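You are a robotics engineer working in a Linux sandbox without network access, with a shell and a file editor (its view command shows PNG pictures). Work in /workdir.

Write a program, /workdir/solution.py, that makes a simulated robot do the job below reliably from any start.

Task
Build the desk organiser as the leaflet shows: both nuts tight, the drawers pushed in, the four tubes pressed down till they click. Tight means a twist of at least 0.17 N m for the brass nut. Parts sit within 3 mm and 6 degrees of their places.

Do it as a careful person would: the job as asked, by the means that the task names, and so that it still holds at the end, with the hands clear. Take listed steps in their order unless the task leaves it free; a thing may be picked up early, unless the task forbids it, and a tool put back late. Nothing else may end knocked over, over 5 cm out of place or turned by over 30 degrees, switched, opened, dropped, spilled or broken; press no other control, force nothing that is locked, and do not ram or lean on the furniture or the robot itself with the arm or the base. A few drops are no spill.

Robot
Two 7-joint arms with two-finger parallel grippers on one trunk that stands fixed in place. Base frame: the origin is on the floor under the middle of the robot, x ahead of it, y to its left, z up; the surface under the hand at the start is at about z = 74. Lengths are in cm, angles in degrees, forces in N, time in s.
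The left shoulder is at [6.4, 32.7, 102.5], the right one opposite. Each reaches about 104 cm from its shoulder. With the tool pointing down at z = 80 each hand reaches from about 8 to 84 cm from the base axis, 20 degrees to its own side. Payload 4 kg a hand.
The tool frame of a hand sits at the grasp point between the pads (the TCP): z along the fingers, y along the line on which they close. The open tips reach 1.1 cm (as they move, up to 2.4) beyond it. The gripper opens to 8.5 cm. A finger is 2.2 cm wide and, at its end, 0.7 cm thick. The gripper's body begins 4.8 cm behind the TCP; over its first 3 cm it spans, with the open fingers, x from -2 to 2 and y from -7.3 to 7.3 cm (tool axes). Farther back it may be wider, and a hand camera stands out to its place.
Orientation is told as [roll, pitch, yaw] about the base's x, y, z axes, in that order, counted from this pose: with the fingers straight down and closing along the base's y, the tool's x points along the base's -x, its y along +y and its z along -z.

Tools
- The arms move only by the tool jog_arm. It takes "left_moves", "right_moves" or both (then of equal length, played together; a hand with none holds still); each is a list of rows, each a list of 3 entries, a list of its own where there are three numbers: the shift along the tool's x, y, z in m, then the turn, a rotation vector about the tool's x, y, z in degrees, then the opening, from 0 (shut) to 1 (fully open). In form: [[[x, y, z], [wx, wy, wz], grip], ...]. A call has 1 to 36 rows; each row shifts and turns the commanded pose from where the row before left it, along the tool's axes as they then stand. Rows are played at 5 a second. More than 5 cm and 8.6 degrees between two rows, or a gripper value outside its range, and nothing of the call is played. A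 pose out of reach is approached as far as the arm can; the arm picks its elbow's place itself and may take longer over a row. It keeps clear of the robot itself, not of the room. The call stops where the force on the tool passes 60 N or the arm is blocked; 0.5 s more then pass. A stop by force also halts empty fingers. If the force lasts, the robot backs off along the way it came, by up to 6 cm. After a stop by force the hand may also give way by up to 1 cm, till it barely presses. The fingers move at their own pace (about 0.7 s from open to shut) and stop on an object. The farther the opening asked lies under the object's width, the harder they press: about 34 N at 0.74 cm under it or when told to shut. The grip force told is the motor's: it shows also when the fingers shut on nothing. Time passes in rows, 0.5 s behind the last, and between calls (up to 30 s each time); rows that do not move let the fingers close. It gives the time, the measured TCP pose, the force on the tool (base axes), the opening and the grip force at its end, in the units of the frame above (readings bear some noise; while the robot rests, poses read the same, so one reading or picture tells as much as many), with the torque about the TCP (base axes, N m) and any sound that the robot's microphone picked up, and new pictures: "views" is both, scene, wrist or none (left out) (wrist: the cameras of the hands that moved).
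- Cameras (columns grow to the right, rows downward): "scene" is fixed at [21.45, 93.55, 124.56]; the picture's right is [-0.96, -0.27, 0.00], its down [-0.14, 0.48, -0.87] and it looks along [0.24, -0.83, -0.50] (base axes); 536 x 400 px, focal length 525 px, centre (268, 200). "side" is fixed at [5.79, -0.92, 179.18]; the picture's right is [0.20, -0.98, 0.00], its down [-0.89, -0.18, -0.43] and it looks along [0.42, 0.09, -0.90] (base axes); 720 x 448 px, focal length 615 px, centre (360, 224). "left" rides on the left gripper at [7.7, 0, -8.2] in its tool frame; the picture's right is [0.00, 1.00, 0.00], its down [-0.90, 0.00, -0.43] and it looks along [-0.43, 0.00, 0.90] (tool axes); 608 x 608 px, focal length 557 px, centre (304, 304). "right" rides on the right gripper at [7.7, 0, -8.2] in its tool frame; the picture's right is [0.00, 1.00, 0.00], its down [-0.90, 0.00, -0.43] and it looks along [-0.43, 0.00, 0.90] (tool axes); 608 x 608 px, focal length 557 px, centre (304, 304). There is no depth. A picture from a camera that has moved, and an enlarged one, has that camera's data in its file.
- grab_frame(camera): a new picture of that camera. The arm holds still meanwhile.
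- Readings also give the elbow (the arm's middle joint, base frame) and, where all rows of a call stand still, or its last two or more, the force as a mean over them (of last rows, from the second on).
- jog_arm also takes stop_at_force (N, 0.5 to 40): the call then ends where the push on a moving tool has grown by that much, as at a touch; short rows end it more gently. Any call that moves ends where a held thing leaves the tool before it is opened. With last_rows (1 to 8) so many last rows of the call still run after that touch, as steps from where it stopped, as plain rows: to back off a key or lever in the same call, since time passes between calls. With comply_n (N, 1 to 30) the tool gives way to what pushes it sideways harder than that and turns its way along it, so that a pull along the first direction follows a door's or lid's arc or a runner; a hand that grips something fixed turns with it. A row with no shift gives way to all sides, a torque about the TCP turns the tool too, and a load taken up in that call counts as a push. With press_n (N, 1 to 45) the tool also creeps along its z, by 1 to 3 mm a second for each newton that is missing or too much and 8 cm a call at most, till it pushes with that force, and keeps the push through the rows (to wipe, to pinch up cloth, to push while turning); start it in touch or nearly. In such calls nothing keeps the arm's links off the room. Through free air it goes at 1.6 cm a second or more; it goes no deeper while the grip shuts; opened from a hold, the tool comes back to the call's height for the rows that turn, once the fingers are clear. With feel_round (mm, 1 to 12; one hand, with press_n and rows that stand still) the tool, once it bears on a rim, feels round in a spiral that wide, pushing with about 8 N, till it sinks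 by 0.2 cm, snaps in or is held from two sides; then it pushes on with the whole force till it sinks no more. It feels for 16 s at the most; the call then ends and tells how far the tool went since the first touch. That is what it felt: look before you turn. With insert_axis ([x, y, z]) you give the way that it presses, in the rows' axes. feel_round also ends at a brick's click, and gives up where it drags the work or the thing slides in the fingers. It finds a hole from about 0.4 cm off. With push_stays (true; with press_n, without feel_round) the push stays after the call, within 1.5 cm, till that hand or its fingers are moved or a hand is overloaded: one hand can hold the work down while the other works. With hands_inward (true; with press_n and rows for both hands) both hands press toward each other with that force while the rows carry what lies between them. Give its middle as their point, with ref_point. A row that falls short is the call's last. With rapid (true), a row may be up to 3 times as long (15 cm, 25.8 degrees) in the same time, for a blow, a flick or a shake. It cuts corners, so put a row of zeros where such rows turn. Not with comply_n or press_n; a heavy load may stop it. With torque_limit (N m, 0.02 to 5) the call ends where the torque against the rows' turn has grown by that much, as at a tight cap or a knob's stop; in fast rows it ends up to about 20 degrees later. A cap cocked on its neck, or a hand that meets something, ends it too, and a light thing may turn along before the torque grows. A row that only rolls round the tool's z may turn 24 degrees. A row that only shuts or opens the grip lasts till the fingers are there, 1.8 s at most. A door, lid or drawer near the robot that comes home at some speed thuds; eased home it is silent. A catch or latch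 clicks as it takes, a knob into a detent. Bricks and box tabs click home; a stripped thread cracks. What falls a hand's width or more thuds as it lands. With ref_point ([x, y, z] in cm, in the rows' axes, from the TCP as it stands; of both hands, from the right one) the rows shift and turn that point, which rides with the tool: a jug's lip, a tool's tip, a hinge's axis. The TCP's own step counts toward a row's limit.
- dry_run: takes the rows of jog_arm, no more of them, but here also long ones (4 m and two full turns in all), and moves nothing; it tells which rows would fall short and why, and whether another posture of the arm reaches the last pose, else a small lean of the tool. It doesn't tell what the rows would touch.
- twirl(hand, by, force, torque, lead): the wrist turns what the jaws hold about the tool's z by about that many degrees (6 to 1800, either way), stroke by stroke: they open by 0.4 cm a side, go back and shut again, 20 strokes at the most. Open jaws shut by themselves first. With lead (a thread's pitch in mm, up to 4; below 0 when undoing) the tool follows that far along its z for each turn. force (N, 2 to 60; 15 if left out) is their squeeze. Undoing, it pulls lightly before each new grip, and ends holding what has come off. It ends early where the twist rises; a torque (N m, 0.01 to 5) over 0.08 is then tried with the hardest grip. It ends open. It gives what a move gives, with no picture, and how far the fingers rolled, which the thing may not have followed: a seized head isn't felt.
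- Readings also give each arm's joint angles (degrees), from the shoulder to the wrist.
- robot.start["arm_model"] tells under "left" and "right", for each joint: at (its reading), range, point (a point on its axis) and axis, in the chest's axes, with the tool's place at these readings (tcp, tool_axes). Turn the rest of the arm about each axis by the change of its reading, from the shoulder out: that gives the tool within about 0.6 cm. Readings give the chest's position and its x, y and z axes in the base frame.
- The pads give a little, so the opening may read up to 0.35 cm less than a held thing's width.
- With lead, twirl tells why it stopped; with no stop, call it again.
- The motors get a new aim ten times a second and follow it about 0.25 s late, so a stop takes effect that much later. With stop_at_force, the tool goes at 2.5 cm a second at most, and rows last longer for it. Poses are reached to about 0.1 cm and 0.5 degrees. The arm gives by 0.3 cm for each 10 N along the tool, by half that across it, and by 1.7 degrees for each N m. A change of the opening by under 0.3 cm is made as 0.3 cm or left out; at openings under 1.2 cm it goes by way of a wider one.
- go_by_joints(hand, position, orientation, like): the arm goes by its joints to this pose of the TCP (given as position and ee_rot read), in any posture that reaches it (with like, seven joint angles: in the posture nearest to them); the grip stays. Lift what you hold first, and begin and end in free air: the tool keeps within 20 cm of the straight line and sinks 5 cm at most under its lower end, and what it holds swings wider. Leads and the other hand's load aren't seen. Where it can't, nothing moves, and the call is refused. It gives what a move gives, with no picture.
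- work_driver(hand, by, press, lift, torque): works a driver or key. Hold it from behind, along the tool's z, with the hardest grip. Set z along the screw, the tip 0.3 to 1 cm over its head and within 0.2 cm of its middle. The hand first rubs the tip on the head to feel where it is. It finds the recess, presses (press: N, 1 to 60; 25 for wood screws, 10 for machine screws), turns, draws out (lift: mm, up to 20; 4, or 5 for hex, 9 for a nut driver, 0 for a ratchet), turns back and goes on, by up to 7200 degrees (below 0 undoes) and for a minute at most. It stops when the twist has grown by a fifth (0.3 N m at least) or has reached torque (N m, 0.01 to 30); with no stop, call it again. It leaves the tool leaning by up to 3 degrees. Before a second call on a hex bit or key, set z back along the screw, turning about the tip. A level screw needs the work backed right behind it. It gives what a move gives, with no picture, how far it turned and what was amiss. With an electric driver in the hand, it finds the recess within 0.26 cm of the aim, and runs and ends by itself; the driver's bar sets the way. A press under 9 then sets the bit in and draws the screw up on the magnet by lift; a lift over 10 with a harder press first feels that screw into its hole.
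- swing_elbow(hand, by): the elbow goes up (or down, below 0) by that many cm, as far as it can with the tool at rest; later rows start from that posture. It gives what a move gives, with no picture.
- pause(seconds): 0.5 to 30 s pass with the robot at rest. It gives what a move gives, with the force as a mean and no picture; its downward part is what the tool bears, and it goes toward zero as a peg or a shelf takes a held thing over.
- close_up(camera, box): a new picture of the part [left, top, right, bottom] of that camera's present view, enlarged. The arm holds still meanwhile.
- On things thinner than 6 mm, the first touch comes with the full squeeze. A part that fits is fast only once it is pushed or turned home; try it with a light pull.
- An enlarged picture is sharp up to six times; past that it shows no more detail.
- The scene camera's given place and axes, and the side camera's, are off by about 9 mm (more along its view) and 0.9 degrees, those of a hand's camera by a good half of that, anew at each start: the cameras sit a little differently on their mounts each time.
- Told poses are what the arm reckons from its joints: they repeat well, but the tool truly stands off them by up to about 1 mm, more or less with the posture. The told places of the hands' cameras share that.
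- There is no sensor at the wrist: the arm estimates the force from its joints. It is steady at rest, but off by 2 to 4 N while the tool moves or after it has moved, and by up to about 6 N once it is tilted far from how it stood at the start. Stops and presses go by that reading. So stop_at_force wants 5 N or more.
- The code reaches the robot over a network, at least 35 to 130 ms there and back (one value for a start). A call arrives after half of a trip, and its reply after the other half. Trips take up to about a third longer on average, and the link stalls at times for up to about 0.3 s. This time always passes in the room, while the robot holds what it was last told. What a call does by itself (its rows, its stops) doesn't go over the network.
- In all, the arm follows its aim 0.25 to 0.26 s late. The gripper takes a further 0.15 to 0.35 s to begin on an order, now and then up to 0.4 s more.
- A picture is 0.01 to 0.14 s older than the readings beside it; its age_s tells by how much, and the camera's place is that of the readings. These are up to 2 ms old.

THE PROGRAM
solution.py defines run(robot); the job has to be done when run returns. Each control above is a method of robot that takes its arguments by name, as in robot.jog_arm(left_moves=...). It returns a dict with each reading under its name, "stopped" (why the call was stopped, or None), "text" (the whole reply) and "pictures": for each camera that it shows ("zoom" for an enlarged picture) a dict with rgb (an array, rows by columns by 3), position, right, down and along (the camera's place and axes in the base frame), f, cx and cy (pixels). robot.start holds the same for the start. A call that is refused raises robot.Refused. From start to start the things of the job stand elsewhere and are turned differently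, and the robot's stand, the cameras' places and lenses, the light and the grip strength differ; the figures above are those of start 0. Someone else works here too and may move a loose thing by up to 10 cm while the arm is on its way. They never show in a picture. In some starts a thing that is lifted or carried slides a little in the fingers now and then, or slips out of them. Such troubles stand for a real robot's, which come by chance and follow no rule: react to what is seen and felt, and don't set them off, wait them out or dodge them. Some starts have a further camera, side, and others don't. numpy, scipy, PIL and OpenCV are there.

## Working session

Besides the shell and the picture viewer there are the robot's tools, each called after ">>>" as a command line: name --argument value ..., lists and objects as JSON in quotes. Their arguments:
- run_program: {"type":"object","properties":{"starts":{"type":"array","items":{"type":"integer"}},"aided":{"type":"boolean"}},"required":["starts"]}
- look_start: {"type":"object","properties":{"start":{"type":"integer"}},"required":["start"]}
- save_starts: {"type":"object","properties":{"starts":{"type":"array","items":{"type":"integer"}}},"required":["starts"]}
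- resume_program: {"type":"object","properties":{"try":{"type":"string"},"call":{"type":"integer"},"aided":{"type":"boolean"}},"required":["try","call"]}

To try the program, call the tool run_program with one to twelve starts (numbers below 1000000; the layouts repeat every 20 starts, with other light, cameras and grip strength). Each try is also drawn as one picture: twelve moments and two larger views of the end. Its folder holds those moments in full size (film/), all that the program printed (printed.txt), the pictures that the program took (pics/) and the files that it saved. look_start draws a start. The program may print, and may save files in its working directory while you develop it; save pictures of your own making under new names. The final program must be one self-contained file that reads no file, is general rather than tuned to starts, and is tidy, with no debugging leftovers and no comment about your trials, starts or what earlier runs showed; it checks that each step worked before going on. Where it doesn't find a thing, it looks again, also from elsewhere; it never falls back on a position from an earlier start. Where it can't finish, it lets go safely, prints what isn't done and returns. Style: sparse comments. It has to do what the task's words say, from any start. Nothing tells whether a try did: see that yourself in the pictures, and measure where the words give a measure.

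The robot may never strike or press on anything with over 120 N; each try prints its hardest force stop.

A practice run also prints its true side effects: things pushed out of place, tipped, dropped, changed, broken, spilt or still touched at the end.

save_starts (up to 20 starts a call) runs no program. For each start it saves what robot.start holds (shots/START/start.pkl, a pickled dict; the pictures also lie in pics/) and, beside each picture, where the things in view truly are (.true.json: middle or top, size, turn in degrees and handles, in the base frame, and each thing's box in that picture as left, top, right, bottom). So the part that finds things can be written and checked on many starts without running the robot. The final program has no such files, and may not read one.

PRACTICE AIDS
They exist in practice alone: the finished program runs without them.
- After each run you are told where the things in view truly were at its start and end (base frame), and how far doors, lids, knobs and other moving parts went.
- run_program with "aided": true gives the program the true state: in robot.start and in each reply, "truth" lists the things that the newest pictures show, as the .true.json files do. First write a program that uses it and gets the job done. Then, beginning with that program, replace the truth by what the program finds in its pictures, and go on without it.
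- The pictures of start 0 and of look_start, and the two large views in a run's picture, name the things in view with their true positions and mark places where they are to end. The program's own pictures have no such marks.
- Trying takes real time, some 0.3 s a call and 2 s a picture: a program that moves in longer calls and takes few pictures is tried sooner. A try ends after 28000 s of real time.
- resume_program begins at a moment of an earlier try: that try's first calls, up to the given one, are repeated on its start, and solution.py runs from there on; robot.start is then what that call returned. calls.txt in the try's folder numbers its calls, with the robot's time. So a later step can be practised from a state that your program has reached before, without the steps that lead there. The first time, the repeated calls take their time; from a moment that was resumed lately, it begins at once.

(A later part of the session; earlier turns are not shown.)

View /workdir/tmp/a.png

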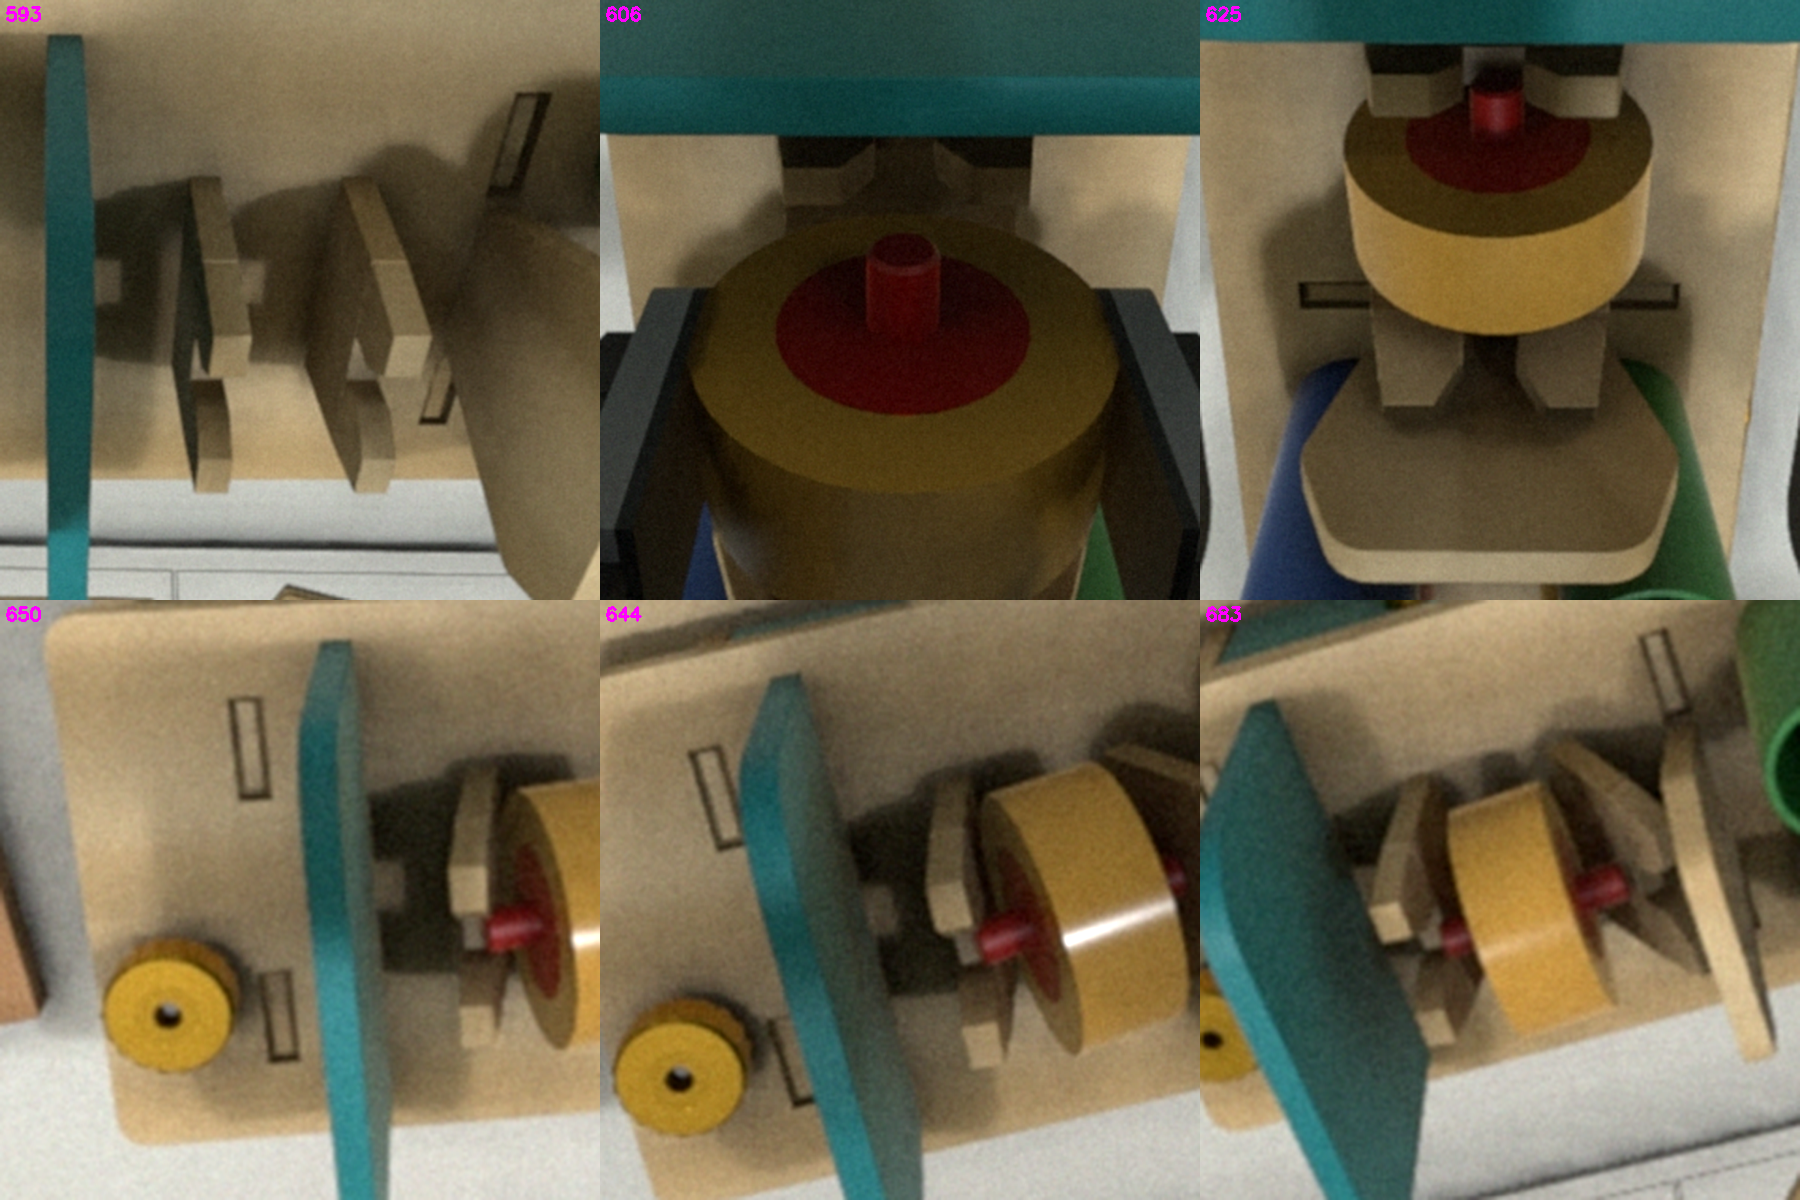

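```bash
cd /workdir; cat src/f_world.py src/h_eyes.py
```

```text
def resting(kind, axis=X, degrees=0.0):
    R = turn(axis, degrees)
    return Pose((0, 0, -(SHAPES[kind].corners @ R[2]).min()), R)


# How things may rest: the pose on their support, the period of the yaw, the search step, and whether in a slot.
RESTS = {
    "floor": [(Pose(), 360, 1.0, False)],
    "deck": [(Pose(), 360, 1.0, False)],
    "reel": [(Pose(1.6 * Z), 180, 0.45, True), (resting("reel"), 180, 0.45, False),
             (resting("reel", X, 63.5), 360, 0.45, False), (resting("reel", X, 90), 0, 0.45, False)],
    "nut": [(Pose(), 0, 0.3, False), (resting("nut", X, 180), 0, 0.3, False), (resting("nut", Y, 90), 360, 0.3, False)],
    "drawer": [(Pose(), 360, 0.7, False)] + [(resting("drawer", *r), 360, 0.7, False)
                                             for r in ((X, 90), (X, -90), (Y, 90), (X, 180))],
    **{kind: [(Pose(), 180, 0.35, True), (resting(kind, X, 90), period, 0.5, False)]
       for kind, period in (("wall", 180), ("cheek", 360), ("divider", 360))},
    **{kind: [(Pose(), 0, 0.45, True), (resting(kind, Y, 90), 360, 0.5, False), (resting(kind, X, 180), 0, 0.45, False)]
       for kind in TUBE_LENGTHS},
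}
# How they may also stand after a fall.
ODD_RESTS = {
    "deck": [Pose((ROD_TOP - 0.5) * Z), *(resting("deck", Y, a) for a in (40, -40, 115, -115, 95, -95, 70, -70))],
    **{kind: [resting(kind, Y, a) for a in leans]
       for kind, leans in (("wall", (0, 90)), ("cheek", (0, 180, 85)), ("divider", (0, 180, 90)))},
}
KIT = {"divider": 1, "reel": 1, "drawer": 2, "wall": 3, "cheek": 2, "blue": 1, "pink": 1, "green": 1, "yellow": 1, "nut": 2}
PLATFORMS = {"board": BOARD_TOP, "floor": FLOOR_TOP, "deck": DECK_THICKNESS}
ROUND = {"nut": Z, "reel": Y, **{kind: Z for kind in TUBE_LENGTHS}}
SEEN, SURE, CERTAIN, FINE = 0.5, 0.66, 0.78, 0.25
PAD_LINES = [((-1.07, 0.01, -0.6), (-1.07, 0.01, -2.2)), ((-0.5, 0, -0.04), (0.55, 0, -0.04)),
             ((1.02, 0.2, -0.24), (1.02, 0.55, -0.24))]


def lookalikes(kind):
    """The turns that leave most of a part's outline as it is."""
    height = {"nut": 1.8, "drawer": 3.93, "divider": 7.5, "cheek": 4.4, **TUBE_LENGTHS}.get(kind)
    spins = [Pose(R=turn(Z, a)) for a in {"drawer": (90, 180, 270), "deck": (180,)}.get(kind, ())]
    return spins + [Pose(height * Z, turn(Y, 180)) @ s for s in [Pose(), *spins] if height]


class Thing:
    def __init__(self, kind, pose):
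        self.kind, self.shape, self.pose = kind, SHAPES[kind], pose
        self.seat, self.sure = None, True

    @property
    def middle(self):
        return self.pose @ self.shape.middle


def grid(low, high, step):
    return np.stack(np.meshgrid(*(np.arange(a, b + 1e-6, step) for a, b in zip(low, high))), -1).reshape(-1, 2)


def overlap(a, pose_a, b, pose_b, margin=0.1):
    if norm(pose_a @ a.middle - pose_b @ b.middle) > a.radius + b.radius:
        return False
    inner = (pose_b.inv @ pose_a) @ (a.skin[:, :3] - 0.15 * a.skin[:, 3:])
    return (clearance(b.prisms, inner) < margin).mean() > 0.3


def distinct(fits, count, least):
    """The best fits that are not in each other's way."""
    kept = []
    for fit in sorted(fits, key=lambda f: -f.quality):
        pairs = [(fit.shape, fit.pose, k.shape, k.pose) for k in kept]
        if len(kept) < count and fit.quality > least and not any(room_between(*p) < -0.15 or overlap(*p) for p in pairs):
            kept.append(fit)
    return kept


class World:
    """What is known of the things on the table; a thing in a hand is not among them."""

    def __init__(self):
        self.table, self.things = 74.0, []

    def all(self, kind):
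        return [t for t in self.things if t.kind == kind]

    def loose(self):
        return [t for t in self.things if t.kind in KIT and not t.seat]

    def add(self, kind, pose):
        self.things.append(Thing(kind, pose))
        return self.things[-1]

    def blockers(self, skip=()):
        return [(t.shape, t.pose, -0.03 if t.kind in PLATFORMS else 0.05)
                for t in self.things if t not in skip and t.kind != "leaflet"]

    def level(self, spots, skip=()):
        """The height of what a thing would rest on at these spots."""
        z = np.full(len(spots), self.table)
        for t in self.things:
            if t.kind in PLATFORMS and t not in skip:
                local = (t.pose.inv @ lifted(spots, t.pose.p[2]))[:, :2]
                on = ((local > t.shape.low[:2]) & (local < t.shape.high[:2])).all(1)
                z[on] = np.maximum(z[on], t.pose.p[2] + PLATFORMS[t.kind])
        return z

    def room(self, shape, pose, skip=()):
        """The least gap to the other things; flat supports count as a little farther, as their height is well known."""
        gaps = [(pose @ shape.corners)[:, 2].min() - self.table + 0.08]
        gaps += [room_between(shape, pose, t.shape, t.pose) + 0.08 * (t.kind in PLATFORMS) for t in self.things if t not in skip]
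        return min(gaps)

    def taken(self, kind, pose, skip):
        """Whether a known thing already fills this place."""
        return any(overlap(SHAPES[kind], pose, t.shape, t.pose, 0 if t.kind == "deck" else 0.1)
                   for t in self.things if t not in skip and t.kind not in ("board", "floor", "leaflet"))

    def fit(self, kind, pose, views, skip=(), extra=(), reach=0.4, slack=1.0):
        spin = 0.3 if kind in ROUND and pose.tilt < 10 else 4
        prior = spread((0.6, 0.6, 0.15 * slack), (slack, slack, spin), pose.R.T)
        if kind in ROUND:
            prior[3:, 3:] += 10 * np.outer(ROUND[kind], ROUND[kind])
        return Fit(SHAPES[kind], pose, views, prior, self.blockers(skip) + list(extra), reach)

    def settled(self, kind, pose, skip=()):
        """The nearest pose in which the thing rests squarely on what is under it."""
        shape = SHAPES[kind]
        if kind in ROUND:
            axis = pose.R @ ROUND[kind]
            up = np.sign(axis[2]) * axis if abs(axis[2]) > 0.7 else unit(Z - axis[2] * axis)
        else:
            up = max(np.vstack([pose.R.T, -pose.R.T]), key=lambda a: a[2])
        R = aligning(up, Z) @ pose.R
        p = pose @ shape.middle - R @ shape.middle
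        heights = [-(shape.corners @ R[2]).min()] + [r.p[2] for r, *_, slotted in RESTS[kind] if slotted]
        level = self.level((pose @ shape.middle)[None, :2], skip)[0]
        return Pose((*p[:2], min(level + np.array(heights), key=lambda z: abs(z - p[2]))), R)

    def refit(self, kind, pose, views, skip=(), extra=()):
        """Fits a loose thing anew; it counts as resting squarely unless the pictures tell against that."""
        free = self.fit(kind, pose, views, skip, extra, slack=3)
        square = self.fit(kind, self.settled(kind, free.pose, skip), views, skip, extra, 0.25, 0.15)
        return square if square.support > free.support - 0.08 else free

    def right_way_round(self, kind, fit, skip):
        """The fit itself, or that of a lookalike pose if it matches clearly better."""
        def merit(f):
            corners = f.pose @ f.shape.corners
            sunk = self.level((f.pose @ f.shape.middle)[None, :2], skip)[0] - corners[:, 2].min() if kind == "nut" else 0
            # An upturned drawer shows no edge that an upright one lacks.
            upturned = kind == "drawer" and f.pose.tilt > 150
            return (f.quality + 0.15 * f.marks + 1.5 * f.contrast * (kind in ROUND) + 0.03 * (f is fit)
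                    - 0.13 * upturned - 0.6 * np.clip(sunk - 0.15, 0, 0.3))

        return max([fit] + [self.fit(kind, fit.pose @ twin, fit.views, skip, reach=0.25) for twin in lookalikes(kind)], key=merit)

    def organiser(self):
        """The floor with what is built in, and the other things as blockers."""
        built = [t for t in self.things if t.seat]
        plates = [t for t in built if t.kind in ("floor", "wall", "deck", "cheek", "divider")]
        shape = Assembly([(t.shape, t.seat) for t in plates], [(t.shape, t.seat) for t in built if t not in plates])
        return shape, self.blockers(built)

    def fit_organiser(self, pose, views, extra=(), reach=0.4, slack=1.0, rise=0.06):
        shape, blockers = self.organiser()
        prior = spread((0.6, 0.6, rise * slack), (0.15 * slack, 0.15 * slack, 2), pose.R.T)
        return Fit(shape, pose, views, prior, blockers + list(extra), reach, flat(*pose.p[:2], self.table, pose.yaw))

    def find(self, kind, views, low, high, skip=(), yaws=None, count=1, loose=False, least=SEEN):
        """Up to count fits of a kind of thing whose middle lies between low and high, best first."""
        shape, fits = SHAPES[kind], []
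        odd = [(rest, 360, RESTS[kind][-1][2], False) for rest in ODD_RESTS.get(kind, ()) if loose]
        for rest, period, step, slotted in RESTS[kind] + odd:
            spots = grid(low, high, step)
            spots = lifted(spots, self.table if kind in PLATFORMS else self.level(spots, skip))
            for t in self.things:
                if t not in skip and t.kind not in PLATFORMS and t.kind != "leaflet":
                    spots = spots[clearance(t.shape.prisms, t.pose.inv @ (spots + 0.3 * Z)) > 0.1]
            pitch = np.degrees(1.2 * step / shape.radius)
            turns = np.arange(0, period or 1, pitch)
            if slotted:
                spots = spots[spots[:, 2] > self.table + 0.5]
                turns = [t.pose.yaw for t in self.things if t.kind in ("board", "floor")] if period else turns
            elif yaws is not None:
                turns = np.arange(yaws[0], yaws[1], pitch)
            poses = [f for view in views for f in search(view, shape, rest, turns, spots, step, count + 2, loose)]
            tried = []
            for _, pose in sorted(poses, key=lambda f: -f[0]):
                if len(tried) < 4 * count + 4 and not self.taken(kind, pose, skip) and not any(
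                        norm(pose.p - p.p) < step and (not period or abs(wrap(pose.gap(p)[1], period)) < 12) for p in tried):
                    tried.append(pose)
                    fits.append(self.fit(kind, pose, views, skip, reach=0.8 * step, slack=1 + 4 * loose).discount())
            kept = distinct(fits, count, SEEN)
            if len(kept) == count and kept[-1].quality > CERTAIN:
                break
        if loose and len(views) > 1 and not (len(kept) == count and kept[-1].quality > 0.85):
            for fit in sorted(fits, key=lambda f: -f.quality)[:3 + count]:
                showing = [v for v in views if v.inside(v.project(fit.pose @ shape.middle))] or views
                pose = tumble(showing, shape, fit.pose)
                if not self.taken(kind, pose, skip) and (pose @ shape.corners)[:, 2].min() > self.table - 0.5:
                    fits.append(self.fit(kind, pose, views, skip, reach=0.25, slack=5).discount())
                    fits[-1].support -= 0.04
        return [self.right_way_round(kind, fit, skip) for fit in distinct(fits, count, least)]

    def update_near(self, thing, views):
        """Finds the loose parts round a thing anew, as it may have knocked them."""
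        for other in self.loose():
            if other is not thing and room_between(thing.shape, thing.pose, other.shape, other.pose, 2.5) < 2.5:
                fits, spot = [self.fit(other.kind, other.pose, views, [other], slack=3)], other.middle[:2]
                if fits[0].support < 0.75:
                    fits += self.find(other.kind, views, spot - 4, spot + 4, [other], loose=True, least=0.45)
                best = max(fits, key=lambda f: f.support)
                if best.support > 0.55 and best.count > 30:
                    other.pose = best.pose
                other.sure &= best.support > 0.75

    def best_cover(self, spots, marks, half):
        """The oblong of this half size that holds most of the marks on a fine grid: their share, and its pose."""
        marks = np.float32(marks).reshape(-1, int((spots[:, 1] == spots[0, 1]).sum()))
        window, best = lifted(grid((-22, -22), (22, 22), FINE), 0), []
        for yaw in range(-30, 31, 2):
            inside = np.clip((half - abs(window @ turn(Z, yaw))[:, :2]).min(1) + 0.5, 0, 1)
            kernel = np.float32(inside / inside.sum()).reshape(round(44 / FINE) + 1, -1)
            cover = cv2.filter2D(marks, -1, kernel, borderType=cv2.BORDER_CONSTANT)
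            best.append((cover.max(), flat(*spots[cover.argmax(), :2], self.table, yaw)))
        return max(best, key=lambda b: b[0])

    def find_board(self, views, low, high):
        """The tray that the parts come on, from the patch of its colour."""
        shape, spots = SHAPES["board"], lifted(grid(low, high, FINE), self.table + BOARD_TOP)
        patch = np.any([view.sample(view.paint("board") > 0.7, spots) > 0 for view in views], axis=0)
        cover, pose = self.best_cover(spots, patch, shape.high[:2])
        if cover < 0.35:
            return None
        pose = Fit(shape, pose, views, spread((1, 1, 0.01), (0.01, 0.01, 2)), self.blockers(), 1.0).pose
        return flat(*pose.p[:2], self.table, pose.yaw)

    def find_leaflet(self, views, low, high):
        """The standing leaflet, from the dark line at its foot."""
        spots, disc = lifted(grid(low, high, FINE), self.table), np.ones((9, 9), np.uint8)
        lines = [cv2.morphologyEx(np.log(view.smooth[..., 1]), cv2.MORPH_BLACKHAT, disc) > 0.12 for view in views]
        marks = np.array([view.sample(cv2.dilate(np.uint8(line), disc[:5, :5]), spots) for view, line in zip(views, lines)])
        cover, pose = self.best_cover(spots, (marks > 0).sum(0) / ((marks >= 0).sum(0) + 0.5), vec(0, 21))
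        return pose if cover > 0.4 else None


def pad_outline(opening):
    """Edge rows along the silhouette of both fingertips, as the hand's camera sees them."""
    h, tip, rows = opening / 2, tip_reach(opening), []
    for side, (a, b) in itertools.product((1, -1), PAD_LINES):
        a, b = (vec(x, side * (h + y), tip + z) for x, y, z in (a, b))
        rows += [np.r_[a + t * (b - a), unit(b - a), X, Z, 0] for t in np.linspace(0, 1, 8)]
    return np.array(rows)


def calibrate(mount, views, things):
    """The camera's place on the hand, and the flat things' poses, from the fingertips and from views from several sides."""
    poses, pads = [t.pose for t in things], pad_outline(FULL_OPENING)
    still, brightest = copy.copy(views[0]), np.max([v.smooth for v in views], axis=0)
    for reach in (0, 0, 30, 5, 3):
        sights, rough = [], not reach
        for view, (i, thing) in itertools.product(views, enumerate(things)):
            view.camera, pose = view.tool @ mount, poses[i]
            if rough:
                middle, yaws = (pose @ thing.shape.middle)[:2], pose.yaw + vec(-1.5, 0, 1.5)
                spots = lifted(grid(middle - 2.5, middle + 2.5, 0.5), pose.p[2])
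                pose = next((p for _, p in search(view, thing.shape, Pose(), yaws, spots, 0.5, 1, True)), pose)
            fit = Fit(thing.shape, pose, [view], spread((1, 1, 1), (1, 1, 2)), reach=0.5 if rough else 0.25)
            if fit.quality > 0.7 and fit.count > 120:
                noise = np.linalg.inv(fit.information) + np.diag([0.05] * 3 + [0.1] * 3) ** 2
                sights.append((view.tool, view.camera.inv @ fit.pose, i, np.linalg.cholesky(np.linalg.inv(noise)).T))
        # The wide search must not see the edges within the dark fingers.
        still.camera, still.smooth = mount, np.maximum(brightest, np.float32(0.55 * still.white + 12) * (reach > 9))
        targets, normals, weights = still.find_edges(pads, Pose(), reach or 1)

        def unpack(x):
            return CAMERA.nudged(x[:6]), [flat(a, b, x[6], yaw) for a, b, yaw in x[7:].reshape(-1, 3)]

        def misses(x):
            still.camera, at = unpack(x)
            outline = ((targets - still.project(pads[:, :3])) * normals).sum(1) * np.minimum(weights, 1) * bool(reach) / 2
            return np.concatenate([x[:6] / np.repeat((0.9, 0.5), 3), (x[6:] - first[6:]) / 5, outline]
                                  + [w @ (tool @ still.camera @ seen).offset(at[i]) for tool, seen, i, w in sights])

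        first = np.concatenate([CAMERA.offset(mount), poses[0].p[2:]] + [np.r_[p.p[:2], p.yaw] for p in poses])
        x = least_squares(misses, first, loss="soft_l1", f_scale=1.5).x
        mount, poses = unpack(x)
    for view in views:
        view.camera = view.tool @ mount
    fingers, others = np.split(abs(misses(x)[len(x):]), [len(pads)])
    good = (others.reshape(-1, 6).max(1) < 3) & (((fingers < 0.7) & (weights > 0.3)).mean() > 0.75)
    return mount, poses, len({id(s[0]) for s, ok in zip(sights, good) if ok})


# Views of the table: the spot from the floor's middle, the distance, the yaw and the pitch.
LOOKS = [[(-8, 28, 44, 0, 10), (-5, 31, 34, -50, 5), (-7, -31, 44, 0, 10), (4, -33, 44, 45, 5)],
         [(-14, 29, 34, 40, 10), (-12, -34, 38, -30, 10), (8, -32, 38, 0, 15)]]


class Eyes:
    """Moving about over the table, and keeping the world up to date."""

    def __init__(self, robot):
        self.robot, self.world = robot, World()
        self.hands = self.left, self.right = Hand(robot, "left"), Hand(robot, "right")
        self.floor = self.deck = self.home = self.spare = None

    def other(self, hand):
        return self.right if hand is self.left else self.left

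    def headroom(self, hand, start, goal):
        """The TCP's height at which the hand and its load pass over what stands between the two poses."""
        points = gripper(hand.width).corners
        if hand.load:
            points = np.vstack([points, hand.held @ hand.load.shape.corners])
        path = [start] + between(start, goal, step=3)
        points = np.vstack([points @ p.R.T for p in path])
        points = points[np.argsort(-np.hypot(*points[:, :2].T))]
        reach, low = np.hypot(*points[:, :2].T) + (3 if hand.load else 10), np.minimum.accumulate(points[:, 2])
        need = self.world.table - low[-1]
        for thing in self.world.things:
            hull = thing.pose @ thing.shape.hull
            gaps = np.min([np.hypot(*(hull - p.p)[:, :2].T) for p in path], axis=0)
            over = np.searchsorted(-reach, -gaps)
            if thing.kind != "leaflet":
                need = (hull[:, 2] - low[over - 1])[over > 0].max(initial=need)
        return need + 2.0

    def go(self, hand, goal, then=(), alone=True):
        if alone:
            self.park(self.other(hand))
        hand.go(goal, then, self.headroom(hand, hand.aim, goal))

    def park(self, hand):
        spot = vec(26, 56 * hand.sign, 106)
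        upright = aligning(hand.aim.R[:, 2], -Z) @ hand.aim.R
        for yaw in (heading(-upright[:, 0]), 0, 90, -90, 180):
            if norm(hand.aim.p - spot) > 3:
                with contextlib.suppress(Trouble):
                    self.go(hand, tool_pose(spot, yaw), alone=False)
        if norm(hand.aim.p - spot) > 3:
            raise Trouble(f"the {hand.side} hand cannot be taken aside")

    def look_at(self, hand, target, distance, yaw=0.0, pitch=0.0):
        for more in range(0, 16, 3):
            pose = hand.eased(view_pose(target, distance + more, yaw, pitch), target, 69)
            if self.world.room(gripper(FULL_OPENING), pose) > 1.4:
                break
        self.go(hand, pose)
        return hand.look()

    def looker(self, spot):
        """The free hand that is nearer to the spot, with its fingers out of the way."""
        hand = min(self.hands, key=lambda h: norm(h.arm.shoulder - spot) + 1000 * bool(h.load))
        hand.set_opening(FULL_OPENING)
        return hand

    def watch(self, busy, target, bearing):
        """Brings the free hand's camera to look at the busy hand's work, from about that bearing on its own side."""
        hand, options = self.other(busy), []
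        for yaw, pitch, distance in itertools.product(range(20, 111, 15), (-30, -20, -10, 0), (31, 35, 39, 44)):
            pose = view_pose(target, distance, self.floor.pose.yaw - hand.sign * yaw, pitch)
            options.append((hand.strain(pose) + ((pitch + 28) / 14) ** 2 + ((yaw - bearing) / 25) ** 2 + distance / 6, pose))
        for cost, pose in sorted(options, key=lambda o: o[0]):
            if (cost < np.inf and room_between(gripper(FULL_OPENING), pose, gripper(busy.width), busy.pose, 7) > 6
                    and self.world.room(gripper(FULL_OPENING), pose) > 1.4 and hand.can_go(pose, [], 92)):
                hand.set_opening(FULL_OPENING)
                self.go(hand, pose, alone=False)
                return hand
        raise Trouble(f"the {hand.side} camera cannot look at the work")

    def side_view(self, hand):
        """A picture by the watching hand, with the camera's height set right by the organiser in it."""
        view = hand.look()
        fit = self.world.fit_organiser(self.floor.pose, [view], self.in_the_way(), rise=0.4)
        if fit.support > 0.7:
            lift = np.clip(self.world.table - fit.pose.p[2], -0.35, 0.35)
            view.tool, view.camera = view.tool.up(lift), view.camera.up(lift)
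        return view

    def in_the_way(self, loads=True):
        """The grippers and what they hold, as blockers."""
        return ([(gripper(h.width), h.pose, 0.15) for h in self.hands]
                + [(h.load.shape, h.pose @ h.held, 0.12) for h in self.hands if h.load and loads])

    def survey(self):
        world = self.world
        world.things.clear()
        for hand in self.hands:
            hand.set_opening(FULL_OPENING)
            hand.move(hand.aim.at_height(max(hand.aim.p[2], 104)))
        self.find_floor_and_deck()
        heights = []
        for hand in self.hands:
            self.calibrate_camera(hand)
            heights.append(self.floor.pose.p[2])
            world.table = np.mean(heights)
        self.home, self.spare, self.floor.seat = self.floor.pose.p, self.deck.pose.p, Pose()
        world.add("leaflet", flat(*(self.floor.pose.p + 11.5 * X)))
        self.take_stock()

    def calibrate_camera(self, hand):
        middle, views = (self.floor.middle + self.deck.middle) / 2 + vec(0, 3 * hand.sign, -3.5), []
        for yaw, pitch in ((0, -8), (-65, 0), (-20, 25), (55, 0), (25, -15), (-40, 10), (80, 10)):
            views.append(self.look_at(hand, middle, 36, yaw * hand.sign, pitch))
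            if len(views) >= 4:
                hand.mount, poses, agreed = calibrate(hand.mount, views, [self.floor, self.deck])
                if agreed >= 4:
                    hand.white = white_of([view.rgb for view in views])
                    self.floor.pose, self.deck.pose = poses
                    return
        raise Trouble(f"the {hand.side} camera's pictures do not agree")

    def find_floor_and_deck(self):
        for hand, target in ((self.left, (50, 2)), (self.right, (48, -14)), (self.left, (48, 20)), (self.right, (62, 0))):
            view = self.look_at(hand, vec(*target, self.world.table), 52, 0, 5)
            for kind in ("deck", "floor"):
                if not self.world.all(kind):
                    fits = self.world.find(kind, [view], (20, -45), (85, 45), yaws=(-45, 45), loose=True)
                    if fits and fits[0].quality > 0.62 and fits[0].count > 250:
                        self.world.add(kind, flat(*fits[0].pose.p[:2], self.world.table, fits[0].pose.yaw))
            if self.world.all("floor") and self.world.all("deck"):
                self.floor, self.deck = self.world.all("floor") + self.world.all("deck")
                return
        raise Trouble("the floor and the deck were not found")

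    def take_stock(self):
        """Looks over both sides of the table, and from further places while something is missing."""
        base, views = vec(*self.floor.pose.p[:2], self.world.table + 2), []
        for looks in LOOKS:
            for hand in self.hands:
                hand.set_opening(FULL_OPENING)
                views += [self.look_at(hand, base + vec(x, y, 0), *rest) for x, y, *rest in looks if y * hand.sign > 0]
            if self.stock(views):
                break

    def stock(self, views):
        """Enters the boards and the loose parts that the pictures show; tells whether all are there."""
        world, middle, worst = self.world, self.floor.pose.p[:2], 1.0
        world.things = [t for t in world.things if t.seat or t.kind in ("deck", "leaflet")]
        for low, high in (((-32, 10), (22, 52)), ((-32, -52), (22, -10))):
            pose = world.find_board(views, middle + low, middle + high)
            if pose:
                world.add("board", pose)
        for leaflet in world.all("leaflet"):
            leaflet.pose = world.find_leaflet(views, middle + (8, -45), middle + (28, 45)) or leaflet.pose
        for (kind, count), loose in itertools.product(KIT.items(), (False, True)):
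            missing = count - len(world.all(kind))
            if missing:
                for fit in world.find(kind, views, middle - (30, 52), middle + (26, 48), count=missing, loose=loose):
                    world.add(kind, fit.pose).sure = fit.quality > SURE and fit.pose.tilt < 10
                    worst = min(worst, fit.quality)
        return worst > 0.55 and all(len(world.all(kind)) == count for kind, count in {**KIT, "board": 2}.items())

    def seek(self, kind, near=None):
        """Looks for a loose part: round where it was last, then over the whole table."""
        def look(spot, distance, ways, reach, least):
            hand = self.looker(spot)
            views = [self.look_at(hand, spot, distance, yaw * hand.sign, pitch) for yaw, pitch in ways]
            return next(iter(self.world.find(kind, views, spot[:2] - reach, spot[:2] + reach, loose=True, least=least)), None)

        size, fits = max(SHAPES[kind].radius - 6, 0), []
        spots = [(self.floor.pose.p + vec(x, y, 0), 42) for x, y in ((-8, 0), (-7, 29), (-8, -30), (8, -36), (8, 10), (-12, -44))]
        for spot, distance in spots if near is None else [(near, 33 + size), *spots]:
            spot = vec(*spot[:2], self.world.table + 2)
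            fit = look(spot, distance, ((10, 15), (-50, 15)), distance / 2, 0.38)
            middle = fit and fit.pose @ fit.shape.middle
            if fit and (distance > 35 or fit.quality < 0.85 or norm((middle - spot)[:2]) > 7):
                fit = look(middle, 30 + size, ((0, 15), (-55, 0), (55, 0)), 4, SEEN)
            fits += [fit] if fit else []
            if fit and fit.quality > SURE:
                break
        if not fits:
            raise Trouble(f"no loose {kind} is to be seen")
        fit = max(fits, key=lambda f: f.quality)
        thing = self.world.add(kind, fit.pose)
        self.world.update_near(thing, fit.views)
        return thing

    def look_again(self, thing, shift=0.0):
        self.world.things.remove(thing)
        return self.seek(thing.kind, thing.middle + shift)

    def fix_base(self, view):
        """Finds the organiser again in a picture."""
        world, extra = self.world, self.in_the_way()
        fit = world.fit_organiser(self.floor.pose, [view], extra)
        if fit.support < 0.8:
            poses = shoves(view, fit.shape, self.floor.pose, fit.blockers)
            fits = [world.fit_organiser(pose, [view], extra, 0.25) for pose in poses]
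            best = max(fits + [world.fit_organiser(fit.pose, [view], extra, slack=4)], key=lambda f: f.support)
            fit = best if best.support > fit.support + 0.05 else fit
        if fit.support < 0.62 or fit.count < 20:
            raise Lost("the organiser is not where it was")
        self.move_base(fit.pose)

    def find_base(self):
        """Looks for the organiser round where it was last."""
        last, top = self.floor.pose, next((t for t in self.world.all("deck") if t.seat), self.floor)
        spots = lifted(grid(last.p[:2] - 13, last.p[:2] + 13, 1.0), last.p[2])
        hand = self.looker(last.p)
        for yaw, pitch in ((0, 5), (45, 10), (-45, 10)):
            view = self.look_at(hand, last.p + 3 * Z, 44, yaw, pitch)
            found = search(view, top.shape, top.seat, last.yaw + np.arange(-35, 36, 3.5), spots, 1.0)
            fits = [self.world.fit_organiser(pose @ top.seat.inv, [view], reach=0.8) for _, pose in found[:4]]
            fit = max(fits, key=lambda f: f.support, default=None)
            if fit and fit.support > 0.72:
                return self.move_base(self.world.fit_organiser(fit.pose, [view]).pose)
        raise Trouble("the organiser is not to be seen")

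    def move_base(self, pose):
        self.floor.pose = pose
        for thing in self.world.things:
            if thing.seat:
                thing.pose = pose @ thing.seat
```

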